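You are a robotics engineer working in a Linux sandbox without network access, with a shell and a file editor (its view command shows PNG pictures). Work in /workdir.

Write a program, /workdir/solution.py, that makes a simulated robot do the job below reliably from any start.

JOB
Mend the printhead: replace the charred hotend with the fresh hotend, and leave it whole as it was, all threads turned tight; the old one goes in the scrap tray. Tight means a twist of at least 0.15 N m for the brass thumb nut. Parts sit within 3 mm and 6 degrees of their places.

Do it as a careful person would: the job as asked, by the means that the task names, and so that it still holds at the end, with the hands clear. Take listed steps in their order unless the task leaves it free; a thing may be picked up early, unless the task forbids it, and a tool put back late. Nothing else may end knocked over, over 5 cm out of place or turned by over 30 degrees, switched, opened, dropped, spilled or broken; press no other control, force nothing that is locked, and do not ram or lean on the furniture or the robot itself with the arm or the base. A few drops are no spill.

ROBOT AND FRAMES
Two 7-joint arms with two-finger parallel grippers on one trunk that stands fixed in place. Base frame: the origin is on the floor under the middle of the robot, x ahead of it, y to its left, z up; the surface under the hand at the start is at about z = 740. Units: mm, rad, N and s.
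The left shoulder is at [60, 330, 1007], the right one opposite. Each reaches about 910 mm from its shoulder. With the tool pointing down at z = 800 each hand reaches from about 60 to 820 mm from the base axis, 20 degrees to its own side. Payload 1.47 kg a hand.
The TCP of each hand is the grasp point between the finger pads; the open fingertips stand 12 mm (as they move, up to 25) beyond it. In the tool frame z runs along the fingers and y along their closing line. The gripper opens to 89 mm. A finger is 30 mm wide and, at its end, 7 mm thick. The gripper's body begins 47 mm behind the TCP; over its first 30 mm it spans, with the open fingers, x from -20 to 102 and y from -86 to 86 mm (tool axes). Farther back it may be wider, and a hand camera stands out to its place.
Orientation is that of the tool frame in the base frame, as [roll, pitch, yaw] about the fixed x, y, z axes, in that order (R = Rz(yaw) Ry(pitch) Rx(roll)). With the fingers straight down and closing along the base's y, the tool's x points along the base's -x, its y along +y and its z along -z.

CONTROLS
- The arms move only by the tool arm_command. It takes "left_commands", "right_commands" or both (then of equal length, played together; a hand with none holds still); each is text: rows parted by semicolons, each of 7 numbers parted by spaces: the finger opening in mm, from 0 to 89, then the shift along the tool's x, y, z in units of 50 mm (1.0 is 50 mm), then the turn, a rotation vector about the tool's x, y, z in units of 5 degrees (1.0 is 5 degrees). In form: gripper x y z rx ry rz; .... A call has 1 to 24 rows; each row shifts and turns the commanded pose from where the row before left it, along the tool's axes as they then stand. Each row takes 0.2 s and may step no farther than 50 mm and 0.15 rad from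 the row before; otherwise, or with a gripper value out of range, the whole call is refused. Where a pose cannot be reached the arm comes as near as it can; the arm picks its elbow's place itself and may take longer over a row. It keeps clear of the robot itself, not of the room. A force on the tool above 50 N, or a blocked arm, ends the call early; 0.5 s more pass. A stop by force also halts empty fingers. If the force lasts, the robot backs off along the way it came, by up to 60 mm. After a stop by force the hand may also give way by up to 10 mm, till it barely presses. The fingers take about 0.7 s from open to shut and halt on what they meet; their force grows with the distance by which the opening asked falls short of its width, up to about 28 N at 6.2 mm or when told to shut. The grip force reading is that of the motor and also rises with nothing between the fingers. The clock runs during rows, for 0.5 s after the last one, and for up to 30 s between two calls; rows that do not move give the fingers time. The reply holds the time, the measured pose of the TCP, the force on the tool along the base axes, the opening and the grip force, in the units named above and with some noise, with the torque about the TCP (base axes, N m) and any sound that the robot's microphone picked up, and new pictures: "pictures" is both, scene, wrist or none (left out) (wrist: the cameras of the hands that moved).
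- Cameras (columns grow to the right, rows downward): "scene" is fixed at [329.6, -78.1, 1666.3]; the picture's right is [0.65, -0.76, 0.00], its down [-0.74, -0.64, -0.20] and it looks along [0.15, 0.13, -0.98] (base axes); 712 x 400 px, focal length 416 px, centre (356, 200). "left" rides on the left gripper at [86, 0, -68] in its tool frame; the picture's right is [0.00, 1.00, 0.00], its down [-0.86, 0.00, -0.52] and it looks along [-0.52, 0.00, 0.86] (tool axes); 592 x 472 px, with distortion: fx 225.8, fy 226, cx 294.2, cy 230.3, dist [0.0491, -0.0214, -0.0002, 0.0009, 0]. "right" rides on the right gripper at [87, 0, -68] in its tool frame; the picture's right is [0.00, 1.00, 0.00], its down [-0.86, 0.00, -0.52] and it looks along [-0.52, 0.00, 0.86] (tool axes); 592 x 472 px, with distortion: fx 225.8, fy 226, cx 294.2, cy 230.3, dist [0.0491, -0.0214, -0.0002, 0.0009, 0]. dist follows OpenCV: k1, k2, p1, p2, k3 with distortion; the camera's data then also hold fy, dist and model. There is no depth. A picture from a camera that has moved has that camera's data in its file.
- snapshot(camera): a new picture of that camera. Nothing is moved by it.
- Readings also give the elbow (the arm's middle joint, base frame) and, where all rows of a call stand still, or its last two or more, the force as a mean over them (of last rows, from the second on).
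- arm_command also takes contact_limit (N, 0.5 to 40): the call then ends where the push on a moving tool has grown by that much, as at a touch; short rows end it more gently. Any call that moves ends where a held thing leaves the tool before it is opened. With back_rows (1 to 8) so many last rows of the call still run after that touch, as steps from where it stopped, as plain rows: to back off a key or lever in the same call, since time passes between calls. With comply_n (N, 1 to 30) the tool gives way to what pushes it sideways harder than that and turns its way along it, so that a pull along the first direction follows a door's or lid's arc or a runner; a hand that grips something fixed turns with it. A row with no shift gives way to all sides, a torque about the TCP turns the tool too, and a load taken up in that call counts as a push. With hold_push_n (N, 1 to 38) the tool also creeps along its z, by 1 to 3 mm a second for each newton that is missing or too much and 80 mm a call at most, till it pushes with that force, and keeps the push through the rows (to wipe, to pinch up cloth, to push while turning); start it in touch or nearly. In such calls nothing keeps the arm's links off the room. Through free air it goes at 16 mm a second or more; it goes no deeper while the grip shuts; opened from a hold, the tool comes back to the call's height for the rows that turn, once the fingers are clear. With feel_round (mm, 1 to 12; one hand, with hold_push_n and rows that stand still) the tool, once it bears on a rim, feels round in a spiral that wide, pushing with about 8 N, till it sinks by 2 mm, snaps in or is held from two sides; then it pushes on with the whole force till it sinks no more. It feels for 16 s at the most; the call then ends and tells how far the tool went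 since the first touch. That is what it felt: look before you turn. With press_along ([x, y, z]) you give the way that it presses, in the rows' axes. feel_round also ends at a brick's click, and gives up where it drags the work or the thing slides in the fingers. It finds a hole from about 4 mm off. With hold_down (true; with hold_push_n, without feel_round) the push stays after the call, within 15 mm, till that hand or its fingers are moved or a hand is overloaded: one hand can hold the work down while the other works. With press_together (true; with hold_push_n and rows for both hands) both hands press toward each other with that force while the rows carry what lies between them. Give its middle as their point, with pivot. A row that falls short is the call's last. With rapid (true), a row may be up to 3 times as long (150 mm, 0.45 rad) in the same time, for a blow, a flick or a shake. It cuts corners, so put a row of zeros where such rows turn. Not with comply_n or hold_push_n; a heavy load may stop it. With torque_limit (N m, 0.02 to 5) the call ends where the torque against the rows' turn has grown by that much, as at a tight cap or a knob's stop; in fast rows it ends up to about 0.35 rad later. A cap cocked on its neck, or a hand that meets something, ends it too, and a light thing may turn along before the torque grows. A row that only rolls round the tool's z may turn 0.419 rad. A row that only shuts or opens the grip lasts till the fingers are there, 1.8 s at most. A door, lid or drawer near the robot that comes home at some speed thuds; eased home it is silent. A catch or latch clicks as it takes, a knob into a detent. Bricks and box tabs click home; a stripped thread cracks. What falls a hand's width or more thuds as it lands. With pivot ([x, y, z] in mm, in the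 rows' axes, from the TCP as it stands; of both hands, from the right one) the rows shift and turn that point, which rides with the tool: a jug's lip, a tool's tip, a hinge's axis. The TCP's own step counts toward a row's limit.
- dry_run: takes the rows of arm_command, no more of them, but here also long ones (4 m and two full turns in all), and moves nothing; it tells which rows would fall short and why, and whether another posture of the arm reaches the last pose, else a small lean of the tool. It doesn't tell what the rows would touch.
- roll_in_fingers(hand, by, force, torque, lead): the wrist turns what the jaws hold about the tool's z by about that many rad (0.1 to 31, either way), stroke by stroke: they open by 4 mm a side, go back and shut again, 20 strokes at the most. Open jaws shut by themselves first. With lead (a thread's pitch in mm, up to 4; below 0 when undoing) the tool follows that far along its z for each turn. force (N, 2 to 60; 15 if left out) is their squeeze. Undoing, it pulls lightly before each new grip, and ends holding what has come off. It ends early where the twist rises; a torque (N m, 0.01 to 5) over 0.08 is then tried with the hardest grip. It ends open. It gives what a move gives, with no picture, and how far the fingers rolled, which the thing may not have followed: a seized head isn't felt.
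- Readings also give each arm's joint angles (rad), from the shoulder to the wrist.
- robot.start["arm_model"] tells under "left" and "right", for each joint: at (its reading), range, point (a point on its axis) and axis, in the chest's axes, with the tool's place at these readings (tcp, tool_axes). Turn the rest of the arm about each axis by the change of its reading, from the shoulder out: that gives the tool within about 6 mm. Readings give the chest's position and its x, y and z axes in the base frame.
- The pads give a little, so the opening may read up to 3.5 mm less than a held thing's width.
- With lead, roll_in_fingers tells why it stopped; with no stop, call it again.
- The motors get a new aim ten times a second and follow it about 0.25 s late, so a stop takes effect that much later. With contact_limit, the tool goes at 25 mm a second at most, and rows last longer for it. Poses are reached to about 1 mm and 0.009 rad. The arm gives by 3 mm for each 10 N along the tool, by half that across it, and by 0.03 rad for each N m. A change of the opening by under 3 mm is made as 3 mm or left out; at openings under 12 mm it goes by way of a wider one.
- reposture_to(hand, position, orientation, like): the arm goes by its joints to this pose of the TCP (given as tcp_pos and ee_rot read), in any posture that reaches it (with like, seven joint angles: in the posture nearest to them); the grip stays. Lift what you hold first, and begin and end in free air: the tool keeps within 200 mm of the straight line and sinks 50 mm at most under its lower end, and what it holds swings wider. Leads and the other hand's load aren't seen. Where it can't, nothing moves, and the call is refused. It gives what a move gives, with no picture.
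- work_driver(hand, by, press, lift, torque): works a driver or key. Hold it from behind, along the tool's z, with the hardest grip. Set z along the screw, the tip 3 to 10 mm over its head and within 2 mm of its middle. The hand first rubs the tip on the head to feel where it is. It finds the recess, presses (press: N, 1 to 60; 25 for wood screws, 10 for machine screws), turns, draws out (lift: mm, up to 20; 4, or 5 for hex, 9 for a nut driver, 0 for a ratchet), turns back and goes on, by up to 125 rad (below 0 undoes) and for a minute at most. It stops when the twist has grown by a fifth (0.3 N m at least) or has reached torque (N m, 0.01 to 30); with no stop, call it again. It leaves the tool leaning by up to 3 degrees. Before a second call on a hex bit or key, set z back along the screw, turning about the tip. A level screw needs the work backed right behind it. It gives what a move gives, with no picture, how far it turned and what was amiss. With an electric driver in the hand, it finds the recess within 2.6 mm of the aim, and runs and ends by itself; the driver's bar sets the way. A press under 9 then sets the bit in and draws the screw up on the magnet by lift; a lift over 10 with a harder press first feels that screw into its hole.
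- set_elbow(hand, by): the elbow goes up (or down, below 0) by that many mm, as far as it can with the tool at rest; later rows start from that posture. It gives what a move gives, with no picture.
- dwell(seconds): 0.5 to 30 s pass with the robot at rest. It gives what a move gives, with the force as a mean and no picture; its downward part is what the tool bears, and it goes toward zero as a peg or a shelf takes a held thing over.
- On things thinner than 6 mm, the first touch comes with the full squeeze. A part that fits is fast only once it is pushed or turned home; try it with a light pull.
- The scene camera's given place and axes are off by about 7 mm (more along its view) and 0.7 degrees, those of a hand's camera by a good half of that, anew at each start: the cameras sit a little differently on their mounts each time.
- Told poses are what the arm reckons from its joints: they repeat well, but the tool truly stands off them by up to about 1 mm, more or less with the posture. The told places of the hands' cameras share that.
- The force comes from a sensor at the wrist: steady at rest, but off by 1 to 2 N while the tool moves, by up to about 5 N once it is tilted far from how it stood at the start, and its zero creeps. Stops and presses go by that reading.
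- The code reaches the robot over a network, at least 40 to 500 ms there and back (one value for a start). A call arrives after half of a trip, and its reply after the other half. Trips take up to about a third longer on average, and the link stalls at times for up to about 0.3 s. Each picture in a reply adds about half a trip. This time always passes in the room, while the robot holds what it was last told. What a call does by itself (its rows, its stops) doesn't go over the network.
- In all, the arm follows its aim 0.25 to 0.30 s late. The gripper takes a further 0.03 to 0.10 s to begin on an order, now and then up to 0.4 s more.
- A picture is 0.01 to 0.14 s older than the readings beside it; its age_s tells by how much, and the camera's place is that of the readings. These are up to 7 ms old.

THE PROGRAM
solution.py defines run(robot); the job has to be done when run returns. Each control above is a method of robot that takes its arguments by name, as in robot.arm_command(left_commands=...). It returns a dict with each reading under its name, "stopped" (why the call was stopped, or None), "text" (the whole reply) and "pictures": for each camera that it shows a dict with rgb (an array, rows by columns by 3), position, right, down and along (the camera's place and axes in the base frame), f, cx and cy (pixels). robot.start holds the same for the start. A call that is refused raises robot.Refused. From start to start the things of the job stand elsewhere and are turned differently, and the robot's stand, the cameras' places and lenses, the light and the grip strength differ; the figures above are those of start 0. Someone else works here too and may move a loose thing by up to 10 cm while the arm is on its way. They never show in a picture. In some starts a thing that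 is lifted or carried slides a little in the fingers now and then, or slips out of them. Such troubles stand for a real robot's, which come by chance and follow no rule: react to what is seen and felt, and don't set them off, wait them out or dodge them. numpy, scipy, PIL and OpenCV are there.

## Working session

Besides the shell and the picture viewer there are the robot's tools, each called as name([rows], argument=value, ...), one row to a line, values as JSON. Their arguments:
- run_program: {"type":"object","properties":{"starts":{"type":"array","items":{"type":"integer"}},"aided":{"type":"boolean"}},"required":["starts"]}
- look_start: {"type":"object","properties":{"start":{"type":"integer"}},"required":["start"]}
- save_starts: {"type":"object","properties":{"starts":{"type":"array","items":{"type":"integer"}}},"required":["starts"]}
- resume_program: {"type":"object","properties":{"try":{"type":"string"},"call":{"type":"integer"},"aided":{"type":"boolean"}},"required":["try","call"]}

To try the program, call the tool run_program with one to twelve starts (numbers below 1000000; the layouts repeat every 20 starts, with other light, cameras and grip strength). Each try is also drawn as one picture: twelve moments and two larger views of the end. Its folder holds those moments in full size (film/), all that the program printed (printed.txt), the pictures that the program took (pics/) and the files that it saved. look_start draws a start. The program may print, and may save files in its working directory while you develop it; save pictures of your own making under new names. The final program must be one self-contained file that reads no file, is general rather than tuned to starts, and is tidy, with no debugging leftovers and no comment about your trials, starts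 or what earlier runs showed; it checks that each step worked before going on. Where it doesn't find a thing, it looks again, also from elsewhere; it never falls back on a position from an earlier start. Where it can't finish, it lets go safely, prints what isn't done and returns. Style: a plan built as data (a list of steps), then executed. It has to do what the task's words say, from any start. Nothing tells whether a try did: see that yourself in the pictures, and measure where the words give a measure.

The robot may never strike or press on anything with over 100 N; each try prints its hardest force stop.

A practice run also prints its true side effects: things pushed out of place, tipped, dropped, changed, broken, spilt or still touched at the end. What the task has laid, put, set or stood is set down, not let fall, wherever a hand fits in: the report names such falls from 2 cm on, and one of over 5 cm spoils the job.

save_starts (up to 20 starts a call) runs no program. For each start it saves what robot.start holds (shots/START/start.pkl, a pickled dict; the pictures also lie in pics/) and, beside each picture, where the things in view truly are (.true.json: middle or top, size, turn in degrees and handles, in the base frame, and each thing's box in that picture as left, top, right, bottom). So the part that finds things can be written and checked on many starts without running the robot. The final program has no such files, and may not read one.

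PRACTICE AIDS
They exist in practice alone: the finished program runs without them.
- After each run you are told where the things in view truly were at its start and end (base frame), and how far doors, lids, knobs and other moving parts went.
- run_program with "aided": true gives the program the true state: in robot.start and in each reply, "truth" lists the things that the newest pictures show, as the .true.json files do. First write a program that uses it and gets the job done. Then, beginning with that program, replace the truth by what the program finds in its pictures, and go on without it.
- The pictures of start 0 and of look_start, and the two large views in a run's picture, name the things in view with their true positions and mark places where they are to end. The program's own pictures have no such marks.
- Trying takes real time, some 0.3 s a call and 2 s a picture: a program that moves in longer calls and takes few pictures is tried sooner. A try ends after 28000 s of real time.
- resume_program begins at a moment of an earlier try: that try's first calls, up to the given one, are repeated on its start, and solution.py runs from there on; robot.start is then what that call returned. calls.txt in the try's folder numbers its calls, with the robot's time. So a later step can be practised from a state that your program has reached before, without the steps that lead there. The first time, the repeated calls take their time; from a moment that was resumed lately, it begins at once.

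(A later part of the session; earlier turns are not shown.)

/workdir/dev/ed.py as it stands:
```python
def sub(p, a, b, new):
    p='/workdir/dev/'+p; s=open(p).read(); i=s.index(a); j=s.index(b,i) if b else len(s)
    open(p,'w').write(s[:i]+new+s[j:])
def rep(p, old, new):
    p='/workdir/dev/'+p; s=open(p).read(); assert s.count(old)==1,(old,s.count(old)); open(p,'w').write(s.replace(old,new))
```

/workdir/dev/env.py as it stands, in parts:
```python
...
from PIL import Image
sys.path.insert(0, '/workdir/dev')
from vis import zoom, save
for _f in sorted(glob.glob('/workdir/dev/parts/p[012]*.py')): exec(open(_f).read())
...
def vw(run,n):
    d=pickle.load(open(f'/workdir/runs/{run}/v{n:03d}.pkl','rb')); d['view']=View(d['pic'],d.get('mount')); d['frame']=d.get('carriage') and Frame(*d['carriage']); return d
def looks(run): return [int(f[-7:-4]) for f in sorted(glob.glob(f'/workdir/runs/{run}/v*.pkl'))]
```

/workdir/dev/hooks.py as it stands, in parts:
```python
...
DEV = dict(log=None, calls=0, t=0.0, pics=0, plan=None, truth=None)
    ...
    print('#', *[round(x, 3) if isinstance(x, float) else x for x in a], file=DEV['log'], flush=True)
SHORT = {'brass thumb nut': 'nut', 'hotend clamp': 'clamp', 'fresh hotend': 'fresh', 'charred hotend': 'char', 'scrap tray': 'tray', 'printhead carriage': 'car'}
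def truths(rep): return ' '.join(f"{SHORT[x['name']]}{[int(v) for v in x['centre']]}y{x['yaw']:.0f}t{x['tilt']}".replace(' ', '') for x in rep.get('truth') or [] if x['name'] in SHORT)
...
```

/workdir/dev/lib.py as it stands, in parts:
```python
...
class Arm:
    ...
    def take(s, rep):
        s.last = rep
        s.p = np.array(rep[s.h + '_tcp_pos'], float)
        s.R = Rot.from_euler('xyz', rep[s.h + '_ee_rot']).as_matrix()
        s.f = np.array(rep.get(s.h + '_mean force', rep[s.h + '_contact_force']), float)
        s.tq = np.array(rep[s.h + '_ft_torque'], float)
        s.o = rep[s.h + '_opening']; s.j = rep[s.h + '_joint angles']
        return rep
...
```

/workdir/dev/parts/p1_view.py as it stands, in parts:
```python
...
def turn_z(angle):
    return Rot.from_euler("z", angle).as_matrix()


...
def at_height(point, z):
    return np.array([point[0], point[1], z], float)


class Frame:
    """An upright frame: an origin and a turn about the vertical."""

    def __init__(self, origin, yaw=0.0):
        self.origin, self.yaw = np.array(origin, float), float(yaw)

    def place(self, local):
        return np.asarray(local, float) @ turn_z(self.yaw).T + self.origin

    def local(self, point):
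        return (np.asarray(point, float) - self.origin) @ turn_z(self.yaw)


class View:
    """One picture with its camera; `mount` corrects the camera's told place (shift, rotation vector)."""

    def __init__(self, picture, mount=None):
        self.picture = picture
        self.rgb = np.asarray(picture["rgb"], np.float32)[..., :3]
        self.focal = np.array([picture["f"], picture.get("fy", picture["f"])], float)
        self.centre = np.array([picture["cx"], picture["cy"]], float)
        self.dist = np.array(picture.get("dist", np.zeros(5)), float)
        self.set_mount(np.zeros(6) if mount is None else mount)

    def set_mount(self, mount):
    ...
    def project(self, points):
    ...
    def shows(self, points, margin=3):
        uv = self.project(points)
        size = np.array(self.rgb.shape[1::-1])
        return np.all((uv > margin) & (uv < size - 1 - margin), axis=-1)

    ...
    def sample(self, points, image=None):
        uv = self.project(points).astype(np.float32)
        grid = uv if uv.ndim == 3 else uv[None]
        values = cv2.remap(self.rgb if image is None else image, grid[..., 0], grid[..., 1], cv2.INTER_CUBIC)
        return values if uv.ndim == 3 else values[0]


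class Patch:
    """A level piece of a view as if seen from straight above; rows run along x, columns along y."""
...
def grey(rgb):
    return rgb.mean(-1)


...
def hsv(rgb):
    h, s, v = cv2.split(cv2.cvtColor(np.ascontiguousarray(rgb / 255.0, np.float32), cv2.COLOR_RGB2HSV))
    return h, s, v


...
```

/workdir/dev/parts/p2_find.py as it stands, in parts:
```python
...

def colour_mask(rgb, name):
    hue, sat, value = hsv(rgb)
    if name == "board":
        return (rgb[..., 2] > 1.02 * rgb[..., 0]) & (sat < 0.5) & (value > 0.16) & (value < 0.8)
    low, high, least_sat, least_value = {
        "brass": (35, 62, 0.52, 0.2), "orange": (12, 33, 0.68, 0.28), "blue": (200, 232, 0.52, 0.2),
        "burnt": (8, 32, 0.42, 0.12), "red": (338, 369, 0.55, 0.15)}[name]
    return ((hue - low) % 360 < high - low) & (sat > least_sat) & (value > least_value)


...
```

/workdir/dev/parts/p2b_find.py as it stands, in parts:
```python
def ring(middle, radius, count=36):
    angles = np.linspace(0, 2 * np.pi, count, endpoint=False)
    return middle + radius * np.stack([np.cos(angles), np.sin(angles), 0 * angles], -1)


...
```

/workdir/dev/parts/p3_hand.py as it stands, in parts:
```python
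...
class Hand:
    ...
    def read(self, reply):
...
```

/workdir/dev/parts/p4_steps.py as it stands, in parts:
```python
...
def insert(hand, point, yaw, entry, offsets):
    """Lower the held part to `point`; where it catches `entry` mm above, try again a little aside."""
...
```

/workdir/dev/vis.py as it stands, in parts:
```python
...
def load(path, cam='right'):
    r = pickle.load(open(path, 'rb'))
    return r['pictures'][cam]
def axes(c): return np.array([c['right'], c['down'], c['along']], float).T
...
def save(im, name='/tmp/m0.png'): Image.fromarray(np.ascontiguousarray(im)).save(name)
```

View /tmp/m0.png

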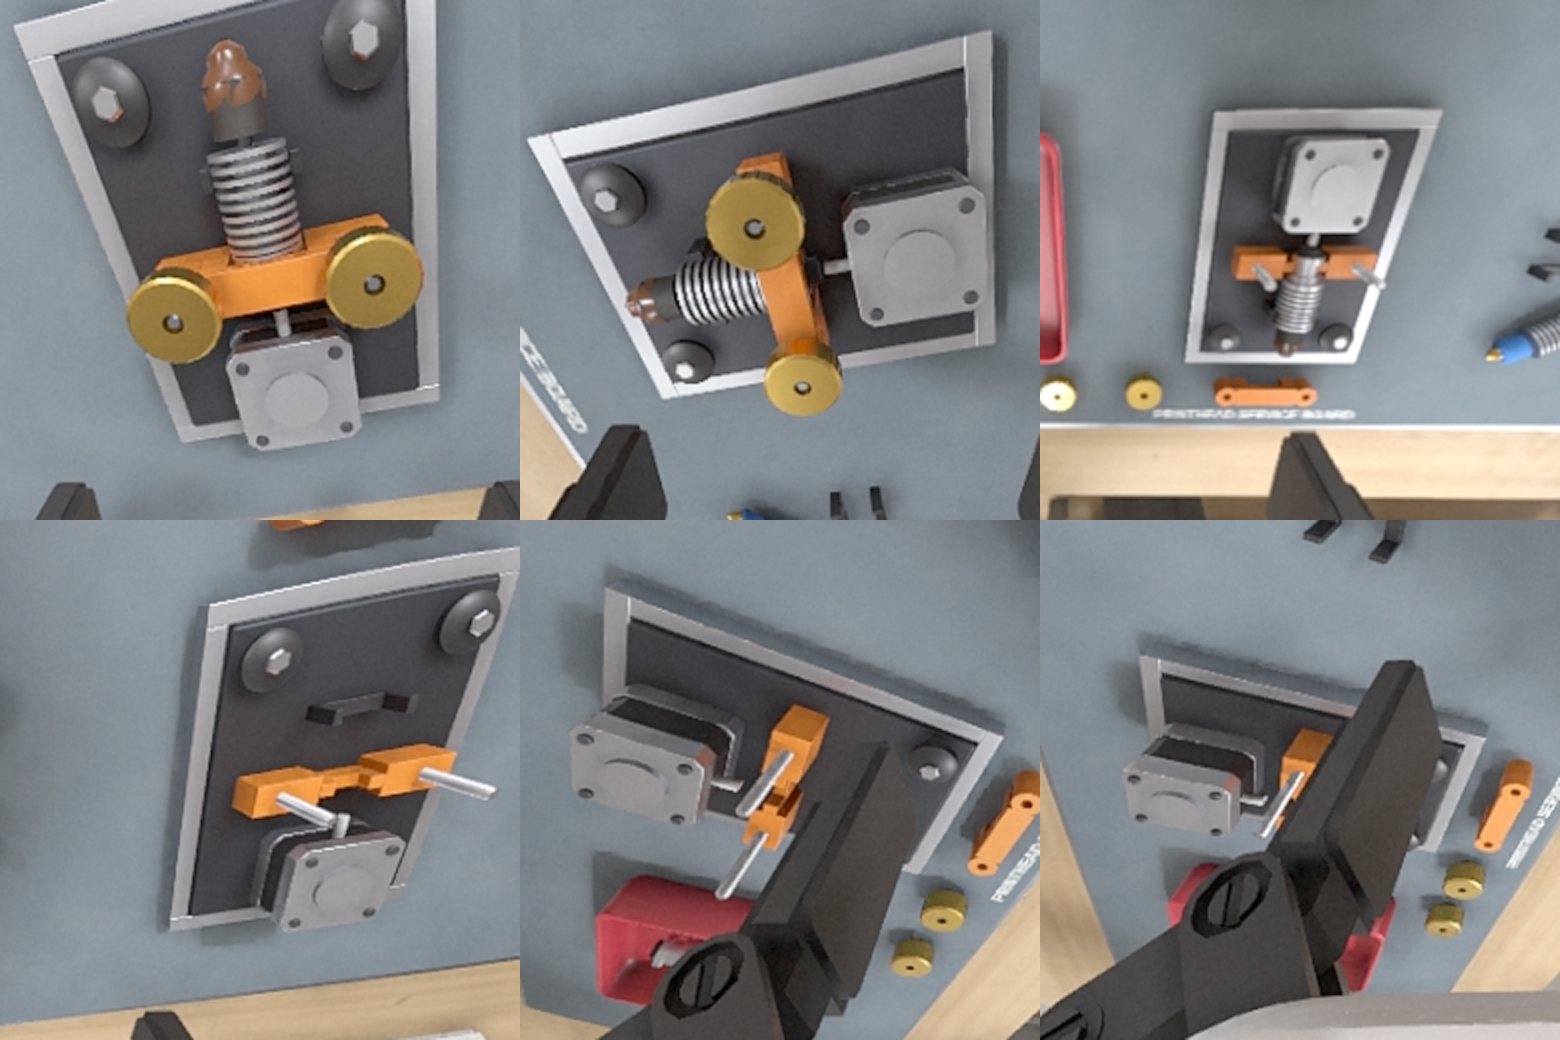

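```bash
cd /workdir/dev; cat > /tmp/a.py <<'E'
exec(open('/workdir/dev/env.py').read())
run='009_start2'
d0=vw(run,17); fr=d0['frame']; mount=d0['mount']
views=[View(vw(run,n)['pic'],mount) for n in (6,8,10,12,153,155)]
rows=[]
ims=[]
for z in (5,7,9,11):
    P=[Patch(v,fr.place([0,0,z]),(85,65),0.25,fr.yaw) for v in views[:4]]
    s=np.stack([p.rgb for p in P]); w=np.stack([p.seen for p in P])[...,None]
    im=((s*w).sum(0)/np.maximum(w.sum(0),1))
    ims.append((255*(im/255)**0.6).astype(np.uint8)[:340])
save(np.vstack([np.hstack(ims[:2]),np.hstack(ims[2:])]))
E
python3 /tmp/a.py
```

```text
(no output)
```

View /tmp/m0.png

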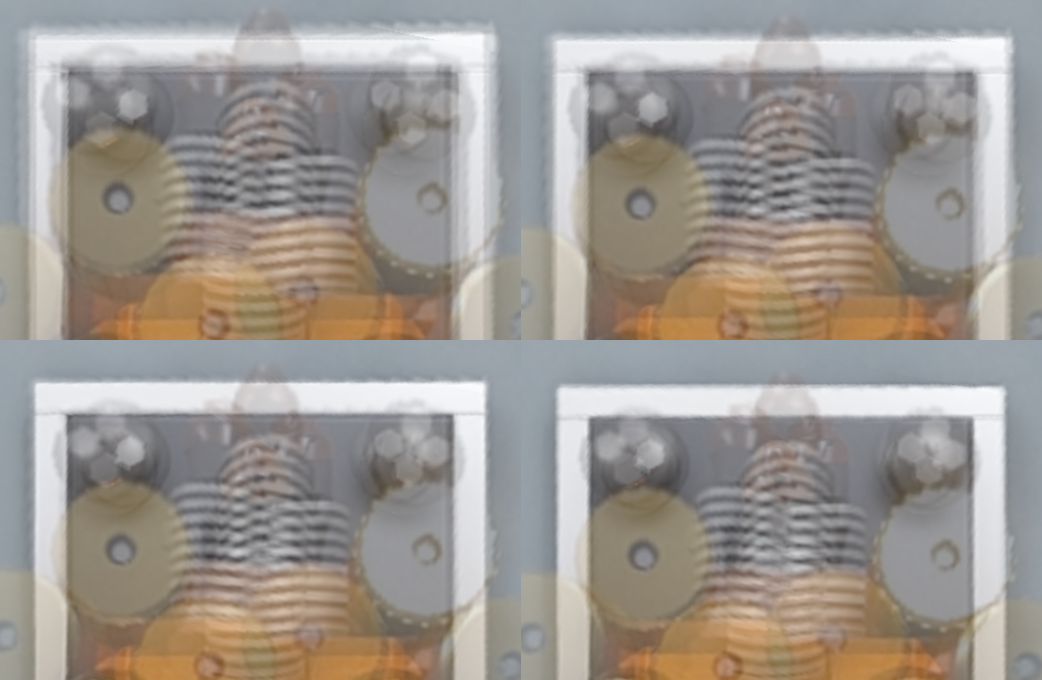

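```bash
cd /workdir/dev; cat > /tmp/a.py <<'E'
exec(open('/workdir/dev/env.py').read())
run='009_start2'
d=vw(run,185)
for t in d['truth']: print(t)
ims=[]
for run in ('009_start2','009_start14'):
  for n in looks(run):
    d=vw(run,n); v=d['view']
    c=[t for t in d['truth'] if t['name']=='hotend clamp']
    if not c or c[0]['centre'][2]>770: continue
    c=np.array(c[0]['centre'],float)
    if not v.shows(c,30): continue
    ray=c-v.position; dist=np.linalg.norm(ray); el=np.degrees(np.arcsin(-ray[2]/dist))
    if dist>260: continue
    # virtual camera
    z=ray/dist; x=np.cross(z,[0,0,1.]); x/=np.linalg.norm(x); y=np.cross(z,x)
    g=np.arange(-48,48,0.25); P=c+g[None,:,None]*x+g[:,None,None]*y
    im=np.clip(v.sample(P),0,255).astype(np.uint8).copy(); cv2.putText(im,f'{n} {dist:.0f} {el:.0f}',(5,15),0,.5,(255,255,0)); ims.append(im)
print(len(ims))
ims=ims[:12]+[0*ims[0]]*(12-len(ims))
save(np.vstack([np.hstack(ims[i:i+4]) for i in (0,4,8)]))
E
python3 /tmp/a.py
```

```text
{'name': 'fresh hotend', 'centre': [516.0, -31.0, 776.0], 'size': [22.0, 70.0, 22.0], 'yaw': 11.0, 'tilt': 90, 'foot_top_z': [765.0, 787.0]}
{'name': 'hotend clamp', 'centre': [440.0, -31.0, 756.0], 'size': [69.0, 15.0, 14.0], 'yaw': -90.0, 'tilt': 0, 'foot_top_z': [749.0, 763.0]}
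{'name': 'brass thumb nut', 'centre': [440.0, 114.0, 756.0], 'size': [25.0, 25.0, 14.0], 'yaw': -107.0, 'tilt': 0, 'foot_top_z': [749.0, 763.0]}
{'name': 'brass thumb nut', 'centre': [441.0, 54.0, 756.0], 'size': [25.0, 25.0, 14.0], 'yaw': -122.0, 'tilt': 0, 'foot_top_z': [749.0, 763.0]}
{'name': 'charred hotend', 'centre': [546.0, 157.0, 764.0], 'size': [22.0, 70.0, 22.0], 'yaw': -90.0, 'tilt': 0, 'foot_top_z': [753.0, 775.0]}
{'name': 'scrap', 'top': [540.0, 160.0, 753.0], 'size': [104.0, 124.0], 'yaw': -90.0}
{'name': 'printhead carriage', 'centre': [540.0, -30.0, 776.0], 'size': [96.0, 132.0, 54.0], 'yaw': -90.0, 'tilt': 0, 'foot_top_z': [749.0, 803.0]}
{'name': 'printhead service board', 'centre': [540.0, -30.0, 752.0], 'size': [780.0, 280.0, 24.0], 'yaw': -90.0, 'tilt': 0, 'foot_top_z': [740.0, 764.0]}
{'name': 'scrap tray', 'centre': [540.0, 160.0, 761.0], 'size': [110.0, 130.0, 25.0], 'yaw': -90.0, 'tilt': 0, 'foot_top_z': [749.0, 774.0]}
{'name': 'printhead leaflet', 'centre': [846.0, -80.0, 873.0], 'size': [420.0, 193.0, 265.0], 'yaw': -89.0, 'tilt': 0, 'foot_top_z': [740.0, 1005.0]}
9
```

View /tmp/m0.png

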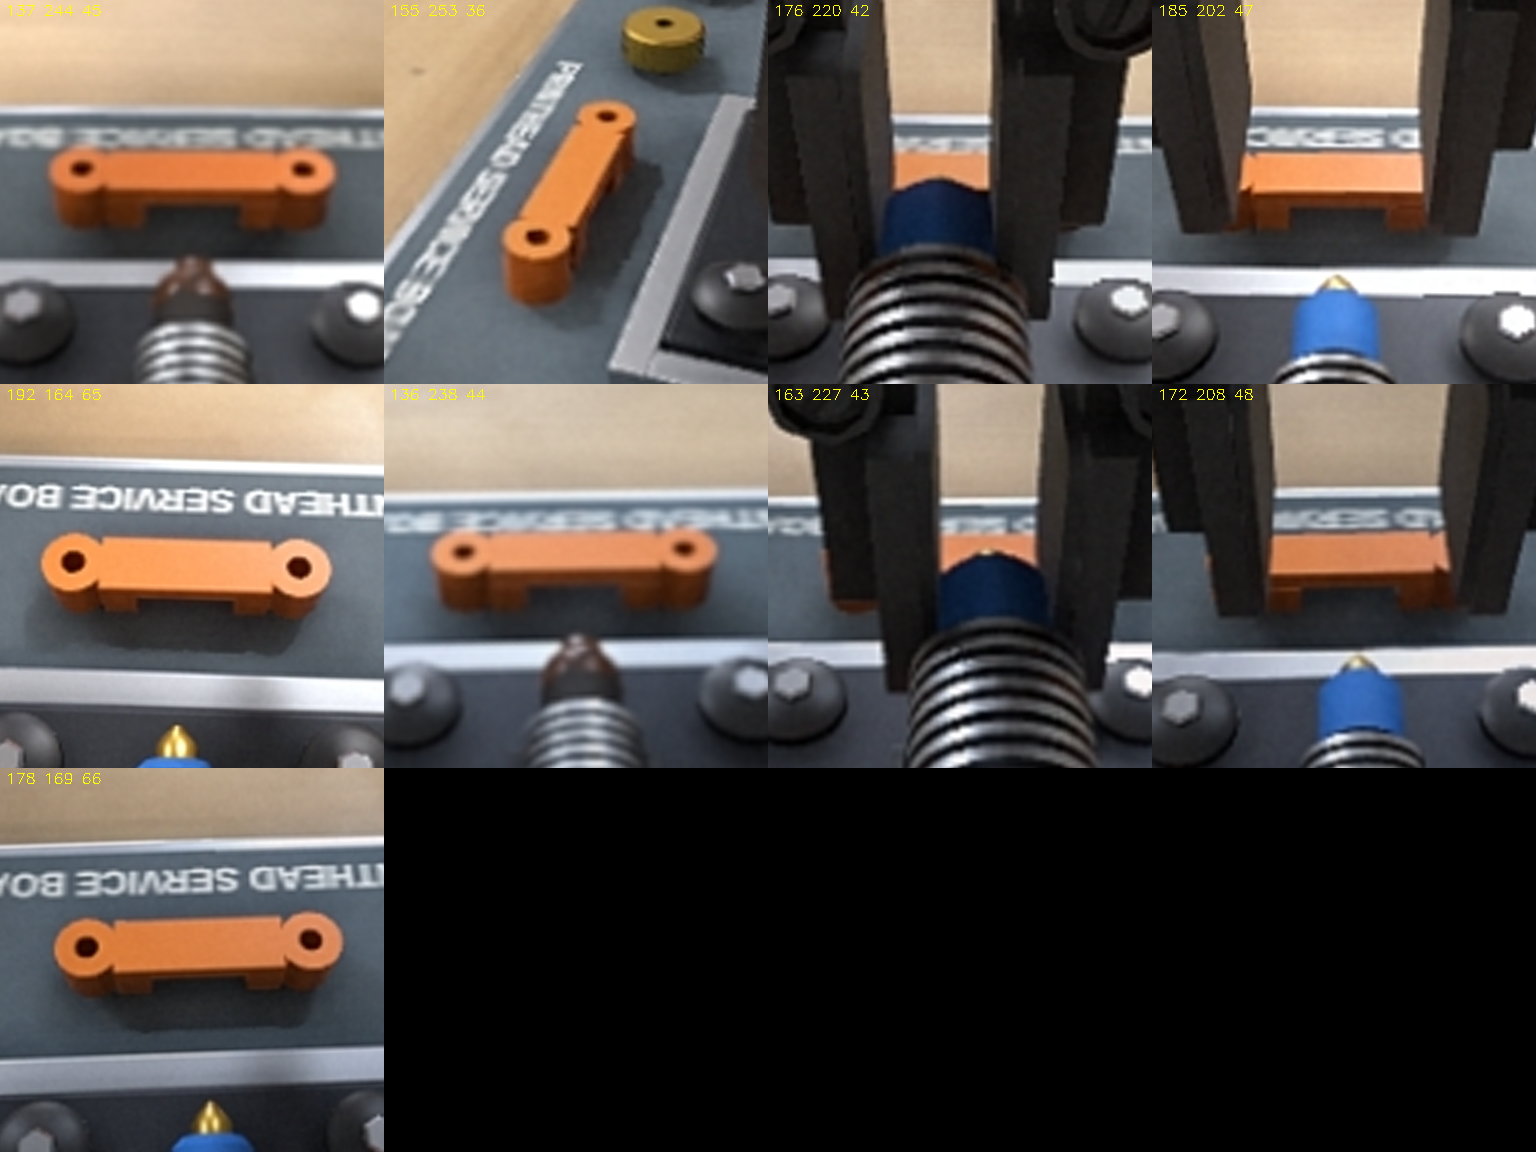

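```bash
cd /workdir/dev; mkdir -p old; cp -r parts old/parts_v1; cp hooks.py old/hooks_v1.py; cat > /tmp/a.py <<'E'
exec(open('/workdir/dev/env.py').read())
# colour statistics of brass / wood / orange / blue over all saved looks
import os
rows=[]
for run in sorted(os.listdir('/workdir/runs')):
    L=looks(run)
    if len(L)<8: continue
    for side,ns in (('R',L[2:6]),('L',[n for n in L if 55<n<90][1:5])):
        acc={k:[] for k in ('brass','orange','wood','board')}
        for n in ns:
            d=vw(run,n); v=d['view']
            if not d.get('truth'): continue
            car=[t for t in d['truth'] if t['name']=='printhead carriage']
            if not car: continue
            c=at_height(car[0]['centre'],749)
            acc['brass'].append(v.sample(ring(c+[0,27,55],7.5)))
            acc['orange'].append(v.sample(c+np.array([[0,y,41] for y in np.linspace(-3,3,10)])))
            P=c+np.array([[x,y,-9] for x in (155,160,-160,-170) for y in np.linspace(-150,150,20)]); acc['wood'].append(v.sample(P)[v.shows(P)])
        s=f'{run} {side} '
        for k in ('brass','orange','wood'):
            if not acc[k]: continue
            if k=='brass':
                s+='brass '+' '.join('%d/%.2f/%.2f'%tuple(np.median(np.stack(hsv(np.clip(a,0,255)[None]),-1)[0],0)) for a in acc[k])+' | '
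            else:
                H=np.stack(hsv(np.clip(np.concatenate(acc[k]),0,255)[None]),-1)[0]
                if k=='wood': H=H[(H[:,0]<60)&(H[:,2]>.35)]
                if len(H): s+=k+' %d/%.2f/%.2f'%tuple(np.median(H,0))+(' s90 %.2f h90 %d'%(np.percentile(H[:,1],90),np.percentile(H[:,0],90)) if k=='wood' else '')+' | '
        print(s)
E
python3 /tmp/a.py
```

```text
009_start0 R brass 36/0.77/0.40 36/0.75/0.43 39/0.16/0.95 36/0.78/0.42 | orange 22/0.84/0.77 | wood 29/0.43/0.54 s90 0.48 h90 31 | 
009_start0 L brass 36/0.68/0.31 36/0.70/0.49 39/0.68/0.76 34/0.76/0.43 | orange 23/0.82/0.74 | wood 30/0.39/0.74 s90 0.49 h90 31 | 
009_start1 R brass 39/0.68/0.36 39/0.71/0.39 48/0.51/0.90 40/0.64/0.41 | orange 24/0.80/0.66 | wood 32/0.35/0.53 s90 0.39 h90 35 | 
009_start1 L brass 39/0.73/0.32 39/0.69/0.51 41/0.63/0.66 38/0.71/0.44 | orange 23/0.82/0.65 | wood 31/0.35/0.53 s90 0.40 h90 32 | 
009_start14 R brass 39/0.69/0.38 40/0.68/0.42 36/0.25/0.83 40/0.69/0.43 | orange 24/0.75/0.72 | wood 33/0.26/0.51 s90 0.37 h90 35 | 
009_start14 L brass 40/0.68/0.35 41/0.65/0.51 44/0.57/0.66 40/0.65/0.41 | orange 23/0.75/0.62 | wood 34/0.26/0.55 s90 0.34 h90 36 | 
009_start15 R brass 37/0.69/0.40 36/0.71/0.48 44/0.38/0.80 36/0.69/0.49 | orange 23/0.79/0.77 | wood 30/0.37/0.59 s90 0.40 h90 31 | 
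009_start15 L 
009_start2 R brass 38/0.71/0.50 39/0.70/0.51 47/0.01/1.00 38/0.72/0.53 | orange 24/0.78/0.91 | wood 32/0.35/0.73 s90 0.42 h90 34 | 
009_start2 L brass 39/0.72/0.42 38/0.72/0.58 41/0.65/0.84 38/0.71/0.58 | orange 24/0.81/0.90 | wood 33/0.39/0.76 s90 0.43 h90 44 | 
009_start3 R brass 39/0.38/0.36 38/0.71/0.38 42/0.25/0.92 40/0.44/0.38 | orange 20/0.67/0.63 | wood 31/0.35/0.54 s90 0.44 h90 33 | 
009_start3 L brass 40/0.72/0.32 38/0.71/0.48 39/0.71/0.41 38/0.73/0.38 | orange 23/0.81/0.67 | wood 31/0.38/0.53 s90 0.43 h90 33 | 
```

```bash
cd /workdir/dev; cat > /tmp/a.py <<'E'
exec(open('/workdir/dev/env.py').read())
import os
for s in range(20):
    st=pickle.load(open(f'/workdir/shots/{s}/start.pkl','rb'))
    out=f'{s:2d} '
    for cam in ('left','right'):
        v=View(st['pictures'][cam])
        tr=json.load(open(glob.glob(f'/workdir/shots/{s}/pics/*scene.true.json')[0]))
        tr=tr if isinstance(tr,list) else tr['things']
        c=at_height([t for t in tr if t['name']=='printhead carriage'][0]['centre'],749)
        P=c+np.array([[x,y,0] for x in (-100,-90,90,100,110) for y in np.linspace(-350,350,40)]); b=np.median(v.sample(P)[v.shows(P)],0)
        P=c+np.array([[x,y,-9] for x in (155,160,-160,-170) for y in np.linspace(-350,350,40)]); w=np.clip(v.sample(P)[v.shows(P)],0,255)
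        H=np.stack(hsv(w[None]),-1)[0]; k=(H[:,0]<60)&(H[:,2]>.3)&(H[:,1]>.1)
        g=np.array([.83,1.04,1.13])/(b/b.mean())
        H2=np.stack(hsv(np.clip(w*g,0,255)[None]),-1)[0]
        out+=f'{cam[0]} board {np.round(b/b.mean(),2)} {b.mean():3.0f} wood '+('%d/%.2f -> %d/%.2f | '%(*np.median(H[k],0)[:2],*np.median(H2[k],0)[:2]) if k.any() else 'none | ')
    print(out)
E
python3 /tmp/a.py
```

```text
 0 l board [0.97 1.   1.03]  77 wood 30/0.48 -> 46/0.34 | r board [0.95 1.01 1.04]  84 wood 29/0.46 -> 42/0.32 | 
 1 l board [0.88 1.   1.12]  84 wood 32/0.36 -> 44/0.31 | r board [0.88 1.   1.12]  86 wood 34/0.38 -> 44/0.34 | 
 2 l board [0.91 1.01 1.08] 125 wood 33/0.39 -> 47/0.30 | r board [0.91 1.01 1.08] 106 wood 32/0.40 -> 47/0.31 | 
 3 l board [0.89 1.01 1.1 ]  74 wood 32/0.41 -> 42/0.34 | r board [0.9  1.   1.09]  74 wood 31/0.40 -> 44/0.32 | 
 4 l board [0.94 1.   1.05]  70 wood 29/0.46 -> 43/0.34 | r board [0.94 1.   1.06]  64 wood 29/0.46 -> 44/0.35 | 
 5 l board [0.93 1.   1.07]  82 wood 30/0.42 -> 45/0.32 | r board [0.86 1.   1.14]  85 wood 33/0.34 -> 45/0.32 | 
 6 l board [0.88 1.01 1.11]  89 wood 38/0.35 -> 52/0.30 | r board [0.9  1.01 1.09]  89 wood 36/0.38 -> 50/0.30 | 
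 7 l board [0.84 1.   1.17]  83 wood 39/0.28 -> 50/0.30 | r board [0.91 0.99 1.09]  97 wood 30/0.40 -> 46/0.32 | 
 8 l board [0.92 1.   1.08] 104 wood 33/0.37 -> 52/0.27 | r board [0.95 1.   1.05] 110 wood 32/0.40 -> 53/0.27 | 
 9 l board [0.9  0.99 1.12]  86 wood 28/0.40 -> 43/0.34 | r board [0.89 1.01 1.1 ]  80 wood 33/0.40 -> 45/0.34 | 
10 l board [0.87 1.   1.13]  84 wood 32/0.36 -> 44/0.33 | r board [0.88 0.99 1.12]  96 wood 31/0.38 -> 43/0.33 | 
11 l board [0.9  0.98 1.12]  74 wood 30/0.38 -> 47/0.33 | r board [0.9  0.99 1.11]  73 wood 29/0.39 -> 44/0.33 | 
12 l board [0.92 1.   1.08]  99 wood 32/0.42 -> 47/0.32 | r board [0.94 1.   1.05]  86 wood 31/0.42 -> 49/0.29 | 
13 l board [0.89 1.02 1.1 ]  96 wood 35/0.37 -> 45/0.30 | r board [0.9  1.02 1.08] 131 wood 35/0.37 -> 46/0.29 | 
14 l board [0.89 0.99 1.11]  83 wood 36/0.33 -> 55/0.27 | r board [0.9 1.  1.1]  88 wood 34/0.34 -> 52/0.27 | 
15 l board [0.95 0.98 1.06] 106 wood 28/0.38 -> 52/0.25 | r board [0.91 0.99 1.1 ]  94 wood 30/0.39 -> 46/0.32 | 
16 l board [0.91 1.01 1.07]  79 wood 34/0.43 -> 45/0.34 | r board [0.9  1.03 1.07]  84 wood 34/0.43 -> 42/0.34 | 
17 l board [0.92 1.   1.08]  80 wood 31/0.43 -> 46/0.33 | r board [0.92 1.   1.07]  97 wood 31/0.39 -> 48/0.28 | 
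18 l board [0.89 1.01 1.1 ] 113 wood 34/0.39 -> 46/0.32 | r board [0.89 1.01 1.09]  98 wood 33/0.40 -> 44/0.33 | 
19 l board [0.96 1.02 1.02] 102 wood 33/0.44 -> 50/0.29 | r board [0.96 1.01 1.03] 107 wood 33/0.43 -> 50/0.28 | 
```

```bash
cd /workdir/dev; cat > parts/p0_model.py <<'E'
# ---------------------------------------------------------------------------
# Shapes (mm).  Carriage frame: origin on the board under the clamp's middle,
# x from the nozzle toward the motor, z up.  Part frames: origin in the part's
# middle, x along its main axis (of a hotend: from the nozzle to the collet).
# ---------------------------------------------------------------------------

BOARD_HEIGHT = 749.0                 # first guess; felt by touch before any part is gripped
BOARD_HALF, BOARD_THICKNESS = np.array([140.0, 390.0]), 9.0
FRAME_HALF = np.array([74.0, 56.0])
STUD_Y, STUD_TOP = 27.0, 54.0
SEAT_X, SEAT_Z = -24.0, 27.0         # middle of the seated hotend; the clamp's underside is at the same height
CLAMP_LENGTH, CLAMP_WIDTH, CLAMP_HEIGHT, CLAMP_HOLE = 69.0, 15.0, 14.0, 3.0
NUT_WIDTH, NUT_HEIGHT, NUT_HOLE = 25.0, 14.0, 2.7
NUT_SEAT = SEAT_Z + CLAMP_HEIGHT
NUT_TOP = NUT_SEAT + NUT_HEIGHT
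PITCH, THREAD_LENGTH = 1.0, 6.0
SINK_RADIUS, HEATER_RADIUS = 11.0, 8.0
FINS = -10.4 + 3.1 * np.arange(9)
TRAY_SIZE, TRAY_FLOOR, TRAY_RIM = np.array([130.0, 110.0]), 4.0, 25.0

MOTOR_SCREWS = np.array([[x, y, 37.1] for x in (27.5, 58.5) for y in (-15.5, 15.5)])
WHEEL_BOLTS = np.array([[-52.2, y, 21.7] for y in (-35.0, 35.0)])
NUT_TOPS = np.array([[0.0, y, NUT_TOP] for y in (-STUD_Y, STUD_Y)])

FIXTURES = [                         # middle x, middle y, half length, half width, top
    (0.0, 0.0, *BOARD_HALF, 0.0),
    (0.0, 0.0, *FRAME_HALF, 11.0),
    (42.5, 0.0, 21.5, 21.5, 38.0),   # motor
    (14.0, 0.0, 7.0, 3.0, 30.0),     # feed tube
    (0.0, 0.0, 7.5, 34.5, 21.0),     # hotend block, in its notch
    (-28.0, 0.0, 3.0, 16.0, 16.0),   # hotend rest, in its notch
    *[(x, sign * y, *rest) for sign in (-1, 1) for x, y, *rest in (
        (0.0, 23.0, 7.5, 11.5, SEAT_Z), (-28.0, 13.5, 3.0, 2.5, 25.0), (0.0, STUD_Y, 2.5, 2.5, STUD_TOP),
        (-52.2, 35.0, 9.0, 9.0, 17.0), (-52.2, 35.0, 4.5, 4.5, 22.0))],
]


class Shape:
    """The surface of a solid, given by an inside test, as points with outward area vectors."""

    def __init__(self, inside, half):
        grid = np.stack(np.meshgrid(*[np.arange(-h - 1.75, h + 2.0, 0.5) for h in half], indexing="ij"), -1)
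        solid = ndimage.gaussian_filter(inside(*np.moveaxis(grid, -1, 0)).astype(float), 0.7)
        areas = -0.25 * np.stack(np.gradient(solid), -1).reshape(-1, 3)
        sizes = np.linalg.norm(areas, axis=1)
        grid, areas, sizes = grid.reshape(-1, 3)[sizes > 1e-3], areas[sizes > 1e-3], sizes[sizes > 1e-3]
        facing = np.argmax(np.c_[areas, -areas], axis=1)
        cells = np.unique(np.c_[np.round(grid / 3.5), facing], axis=0, return_inverse=True)[1].ravel()
        total = np.bincount(cells, sizes)
        keep = total > 1.0
        self.points = np.stack([np.bincount(cells, sizes * column) / total for column in grid.T], -1)[keep]
        self.areas = np.stack([np.bincount(cells, column) for column in areas.T], -1)[keep]


def inside_nut(x, y, z):
    return (np.abs(x) < NUT_HEIGHT / 2) & (np.hypot(y, z) < NUT_WIDTH / 2)


def inside_clamp(x, y, z):
    eyes = np.hypot(np.abs(x) - STUD_Y, y) < CLAMP_WIDTH / 2
    bar = (np.abs(x) < 21.0) & (np.abs(y) < 6.5) & ((np.abs(x) > 12.0) | (z > -0.5))
    return (eyes | bar) & (np.abs(z) < CLAMP_HEIGHT / 2)


def inside_hotend(x, y, z):
    ends, radii = [-35.0, -28.5, -14.0, -11.0, 17.0, 27.0, 31.0, 35.0], [0.0, 3.0, 8.0, 2.5, 11.0, 6.0, 8.0, 4.3, 0.0]
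    return np.hypot(y, z) < np.take(radii, np.searchsorted(ends, x))


def inside_block(x, y, z):
    return (np.abs(x) < 7.5) & (np.abs(y) < 34.5) & (np.abs(z) < 8.5)


NUT_SHAPE = Shape(inside_nut, (7, 13, 13))
CLAMP_SHAPE = Shape(inside_clamp, (35, 8, 7))
HOTEND_SHAPE = Shape(inside_hotend, (35, 11, 11))
BLOCK_POINTS = Shape(inside_block, (8, 35, 9)).points + [0.0, 0.0, SEAT_Z - 8.5]
E
python3 - <<'E'
import sys; sys.path.insert(0,'/workdir/dev')
from ed import sub, rep
sub('parts/p1_view.py','class Frame:','class View:','''class Frame:
    """An origin with three axes, which are given as a matrix or as a turn about the vertical."""

    def __init__(self, origin, turn=0.0):
        self.origin = np.array(origin, float)
        self.axes = turn_z(turn) if np.isscalar(turn) else np.array(turn, float)
        self.yaw = float(np.arctan2(self.axes[1, 0], self.axes[0, 0]))

    def place(self, local):
        return np.asarray(local, float) @ self.axes.T + self.origin

    def local(self, point):
        return (np.asarray(point, float) - self.origin) @ self.axes

    def outer(self, frame):
        """A frame that is given within this one, in the base frame."""
        return Frame(self.place(frame.origin), self.axes @ frame.axes)

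    def inner(self, frame):
        """A frame that is given in the base frame, within this one."""
        return Frame(self.local(frame.origin), self.axes.T @ frame.axes)


''')
E
cat ed.py; sed -n 14,45p parts/p1_view.py
```

```text
def sub(p, a, b, new):
    p='/workdir/dev/'+p; s=open(p).read(); i=s.index(a); j=s.index(b,i) if b else len(s)
    open(p,'w').write(s[:i]+new+s[j:])
def rep(p, old, new):
    p='/workdir/dev/'+p; s=open(p).read(); assert s.count(old)==1,(old,s.count(old)); open(p,'w').write(s.replace(old,new))
    return np.array([point[0], point[1], z], float)


class Frame:
    """An origin with three axes, which are given as a matrix or as a turn about the vertical."""

    def __init__(self, origin, turn=0.0):
        self.origin = np.array(origin, float)
        self.axes = turn_z(turn) if np.isscalar(turn) else np.array(turn, float)
        self.yaw = float(np.arctan2(self.axes[1, 0], self.axes[0, 0]))

    def place(self, local):
        return np.asarray(local, float) @ self.axes.T + self.origin

    def local(self, point):
        return (np.asarray(point, float) - self.origin) @ self.axes

    def outer(self, frame):
        """A frame that is given within this one, in the base frame."""
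        return Frame(self.place(frame.origin), self.axes @ frame.axes)

    def inner(self, frame):
        """A frame that is given in the base frame, within this one."""
        return Frame(self.local(frame.origin), self.axes.T @ frame.axes)


class View:
    """One picture with its camera; `mount` corrects the camera's told place (shift, rotation vector)."""

    def __init__(self, picture, mount=None):
        self.picture = picture
        self.rgb = np.asarray(picture["rgb"], np.float32)[..., :3]
```

```bash
cd /workdir/dev; cat > parts/p2c_fit.py <<'E'
def evidence(view, carriage, look, twins):
    """For each pixel: 1 where it has that look, -1 where it has not, 0 on glare and on `twins` that look alike."""
    spots = carriage.place(np.mgrid[-120:121:10, -360:361:10, :1].reshape(3, -1).T)
    board = np.median(view.sample(spots)[view.shows(spots)], axis=0) if view.shows(spots).any() else BOARD_TINT
    rgb = view.rgb * (BOARD_TINT * board.mean() / board).astype(np.float32)
    if look == "fins":
        light, window = grey(rgb), np.ones((5, 5), np.uint8)
        bright, dark = (cv2.morphologyEx(light, kind, window) for kind in (cv2.MORPH_CLOSE, cv2.MORPH_OPEN))
        image = np.clip(12.0 * cv2.morphologyEx((bright - dark) / (bright + 40.0), cv2.MORPH_OPEN, window) - 1.6, -1, 1)
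    else:
        image = np.where(colour_mask(rgb, look), 1.0, np.where(view.rgb.max(-1) > 190, 0.0, -1.0))
    known = np.zeros(image.shape, np.uint8)
    for point in twins[view.shows(twins)] if len(twins) else []:
        size = 2.8 * view.focal[0] / ((point - view.position) @ view.axes[:, 2])
        cv2.circle(known, np.round(view.project(point)).astype(int).tolist(), int(size + 1), 1, -1)
    return cv2.GaussianBlur(np.where(known, np.minimum(image, 0.0), image).astype(np.float32), (0, 0), 0.8)


def densest_place(views, images, middle):
    """The middle of the largest lump round `middle` that has the look in most views, or None."""
    grid = middle + np.moveaxis(np.mgrid[-50:51:2, -50:51:2, -12:65:2], 0, -1)
    votes = sum(view.sample(grid.reshape(len(grid), -1, 3), image) for view, image in zip(views, images))
    labels, count = ndimage.label(votes.reshape(grid.shape[:3]) > max(0.7 * votes.max(), 0.25 * len(views)))
    return grid[labels == 1 + np.argmax(np.bincount(labels.ravel())[1:])].mean(0) if count else None


def agreement(views, images, points, areas, origins, turns):
    """For each pose of a surface: the mean evidence within its outlines, times their share of the usual size."""
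    points, areas = points @ turns.transpose(0, 2, 1) + origins[:, None], areas @ turns.transpose(0, 2, 1)
    total = 0.0
    for view, image in zip(views, images):
        sight = view.position - origins
        facing = np.maximum(areas @ (sight / np.linalg.norm(sight, axis=1, keepdims=True))[..., None], 0.0)[..., 0]
        total = total + (facing * view.sample(points, image)).sum(1)
    return 4.0 * total / len(views) / np.linalg.norm(areas[0], axis=1).sum()


def best_pose(rate, origins, turns, shape, first_step=4.0):
    """Improve the best of some poses by ever smaller random steps: (frame, rating)."""
    random = np.random.default_rng(0)
    arms = np.sqrt(np.sum(shape.points.var(0)) - shape.points.var(0))
    best = np.argsort(-rate(origins, turns))[:16]
    for size in np.geomspace(first_step, 0.15, 18):
        steps = size * random.normal(size=(len(best), 24, 6)) * (random.random((len(best), 24, 6)) < 0.5)
        steps[:, 0] = 0.0
        origins = (origins[best, None] + steps[..., :3] @ turns[best].transpose(0, 2, 1)).reshape(-1, 3)
        turns = np.repeat(turns[best], 24, 0) @ Rot.from_rotvec((steps[..., 3:] / arms).reshape(-1, 3)).as_matrix()
        ratings = rate(origins, turns)
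        best = 24 * np.arange(len(best)) + ratings.reshape(-1, 24).argmax(1)
    winner = best[np.argmax(ratings[best])]
    return Frame(origins[winner], turns[winner]), float(ratings[winner])


def fit_shape(views, carriage, shape, looks, twins, middle):
    """The pose round `middle` in which a shape's stretches best show their looks: (frame, worst agreement)."""
    stretches = []
    for look, first, last in looks:
        chosen = (shape.points[:, 0] > first) & (shape.points[:, 0] < last)
        images = [evidence(view, carriage, look, twins.get(look, [])) for view in views]
        stretches.append((images, shape.points[chosen], shape.areas[chosen]))
    seed = densest_place(views, stretches[0][0], middle)
    if seed is None:
        return None, 0.0
    turns = Rot.random(1200, random_state=0).as_matrix()
    pose, _ = best_pose(lambda *poses: sum(agreement(views, *stretch, *poses) for stretch in stretches),
                        seed - turns @ stretches[0][1].mean(0), turns, shape)
    note("fit", np.round([agreement(views, *stretch, pose.origin[None], pose.axes[None])[0] for stretch in stretches], 2))  #DEV
    return pose, min(agreement(views, *stretch, pose.origin[None], pose.axes[None])[0] for stretch in stretches)
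E
python3 - <<'E'
import sys; sys.path.insert(0,'/workdir/dev')
from ed import sub, rep
rep('parts/p2_find.py','''        "brass": (35, 62, 0.52, 0.2), "orange": (12, 33, 0.68, 0.28), "blue": (200, 232, 0.52, 0.2),''','''        "brass": (31, 62, 0.5, 0.12), "orange": (10, 30, 0.6, 0.2), "blue": (200, 232, 0.52, 0.12),''')
rep('parts/p2_find.py','''def colour_mask(''','''BOARD_TINT = np.array([0.9, 1.0, 1.1])   # the board's colour in white light


def colour_mask(''')
rep('env.py',"sys.path.insert(0, '/workdir/dev')","sys.path.insert(0, '/workdir/dev')\ndef note(*a): pass")
E
cat >> env.py <<'E'
def crop(v, c, half=45, step=0.4, image=None):
    ray=c-v.position; z=ray/np.linalg.norm(ray); x=np.cross(z,[0,0,1.]); x/=np.linalg.norm(x); y=np.cross(z,x)
    g=np.arange(-half,half,step); P=c+g[None,:,None]*x+g[:,None,None]*y
    def to(p):
        r=p-v.position; r=r/(r@z)[:,None]*np.linalg.norm(ray); return (np.c_[r@x,r@y]+half)/step
    im=v.sample(P,image)
    if image is not None: im=np.repeat(((im+1)*127)[...,None],3,-1)
    return np.ascontiguousarray(np.clip(im,0,255).astype(np.uint8)), to
def overlay(v, c, shape, pose, **kw):
    im,to=crop(v,c,**kw)
    if pose is not None:
        p=pose.place(shape.points); a=shape.areas@pose.axes.T; k=np.einsum('ij,ij->i',a,v.position-p)>0
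        for u in to(p[k]).round().astype(int): cv2.circle(im,tuple(u.tolist()),0,(0,255,0))
    return im
def grid(ims,n):
    ims=ims+[0*ims[0]]*(-len(ims)%n); return np.vstack([np.hstack(ims[i:i+n]) for i in range(0,len(ims),n)])
E
cat > /tmp/a.py <<'E'
exec(open('/workdir/dev/env.py').read())
print(len(NUT_SHAPE.points),len(CLAMP_SHAPE.points),len(HOTEND_SHAPE.points), np.linalg.norm(NUT_SHAPE.areas,axis=1).sum())
def note(*a): print(*a,end=' ')
ims=[]
for run in ('009_start0','009_start1','009_start2','009_start3','009_start14','009_start15'):
    L=looks(run); d0=vw(run,L[6]); fr=d0['frame']; views=[View(vw(run,n)['pic'],d0['mount']) for n in L[2:6]]
    up=Rot.from_euler('y',-np.pi/2).as_matrix()
    other=Frame(fr.place([0,-27,48]),up).place(NUT_SHAPE.points)
    t=time.time()
    pose,sc=fit_shape(views,fr,NUT_SHAPE,[('brass',-99,99)],{'brass':other},fr.place([10,20,0]))
    print(run,'nut',fr.local(pose.origin),np.degrees(np.arccos(abs(pose.axes[2,0]))).round(1),round(time.time()-t,1))
    ims+=[overlay(v,pose.origin,NUT_SHAPE,pose) for v in views[:3]]
    t=time.time()
    pose,sc=fit_shape(views,fr,HOTEND_SHAPE,[('burnt',-36,-21),('fins',-11.5,17.5)],{'burnt':np.r_[fr.place(BLOCK_POINTS),Frame(fr.place([0,0,34]),fr.yaw+np.pi/2).place(CLAMP_SHAPE.points)]},fr.place([-24,0,0]))
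    if pose: print(run,'hot',fr.local(pose.origin),pose.axes[:,0],round(time.time()-t,1))
    ims+=[overlay(v,fr.place([-24,0,27]),HOTEND_SHAPE,pose) for v in views[:2]]
    ims+=[crop(views[1],fr.place([-24,0,27]),image=evidence(views[1],fr,k,[]))[0] for k in ('burnt','fins')]
save(grid(ims,7))
E
python3 /tmp/a.py
```

```text
257 499 658 1984.3593605705728
fit [0.51] 009_start0 nut [ 0.5  28.45 48.4 ] 42.6 0.5
fit [-0.19  0.63] 009_start0 hot [-23.68  -0.11  29.33] [ 0.93 -0.03  0.36] 0.7
fit [0.6] 009_start1 nut [-0.71 27.11 49.95] 48.1 0.4
fit [-0.27  0.68] 009_start1 hot [-25.11   0.4   29.08] [ 0.97 -0.01  0.25] 0.7
fit [0.54] 009_start2 nut [ 0.32 26.62 48.86] 88.0 0.5
fit [0.53] 009_start3 nut [-0.34 26.72 49.93] 59.3 0.4
fit [-0.24  0.42] 009_start3 hot [-23.43  -0.    27.3 ] [ 0.94 -0.04  0.33] 0.7
fit [0.52] 009_start14 nut [-0.2  27.51 49.18] 63.4 0.5
fit [-0.29  0.64] 009_start14 hot [-24.87   0.12  27.1 ] [ 0.96 -0.03  0.26] 0.8
fit [0.59] 009_start15 nut [-0.34 26.97 49.05] 37.5 0.4
```

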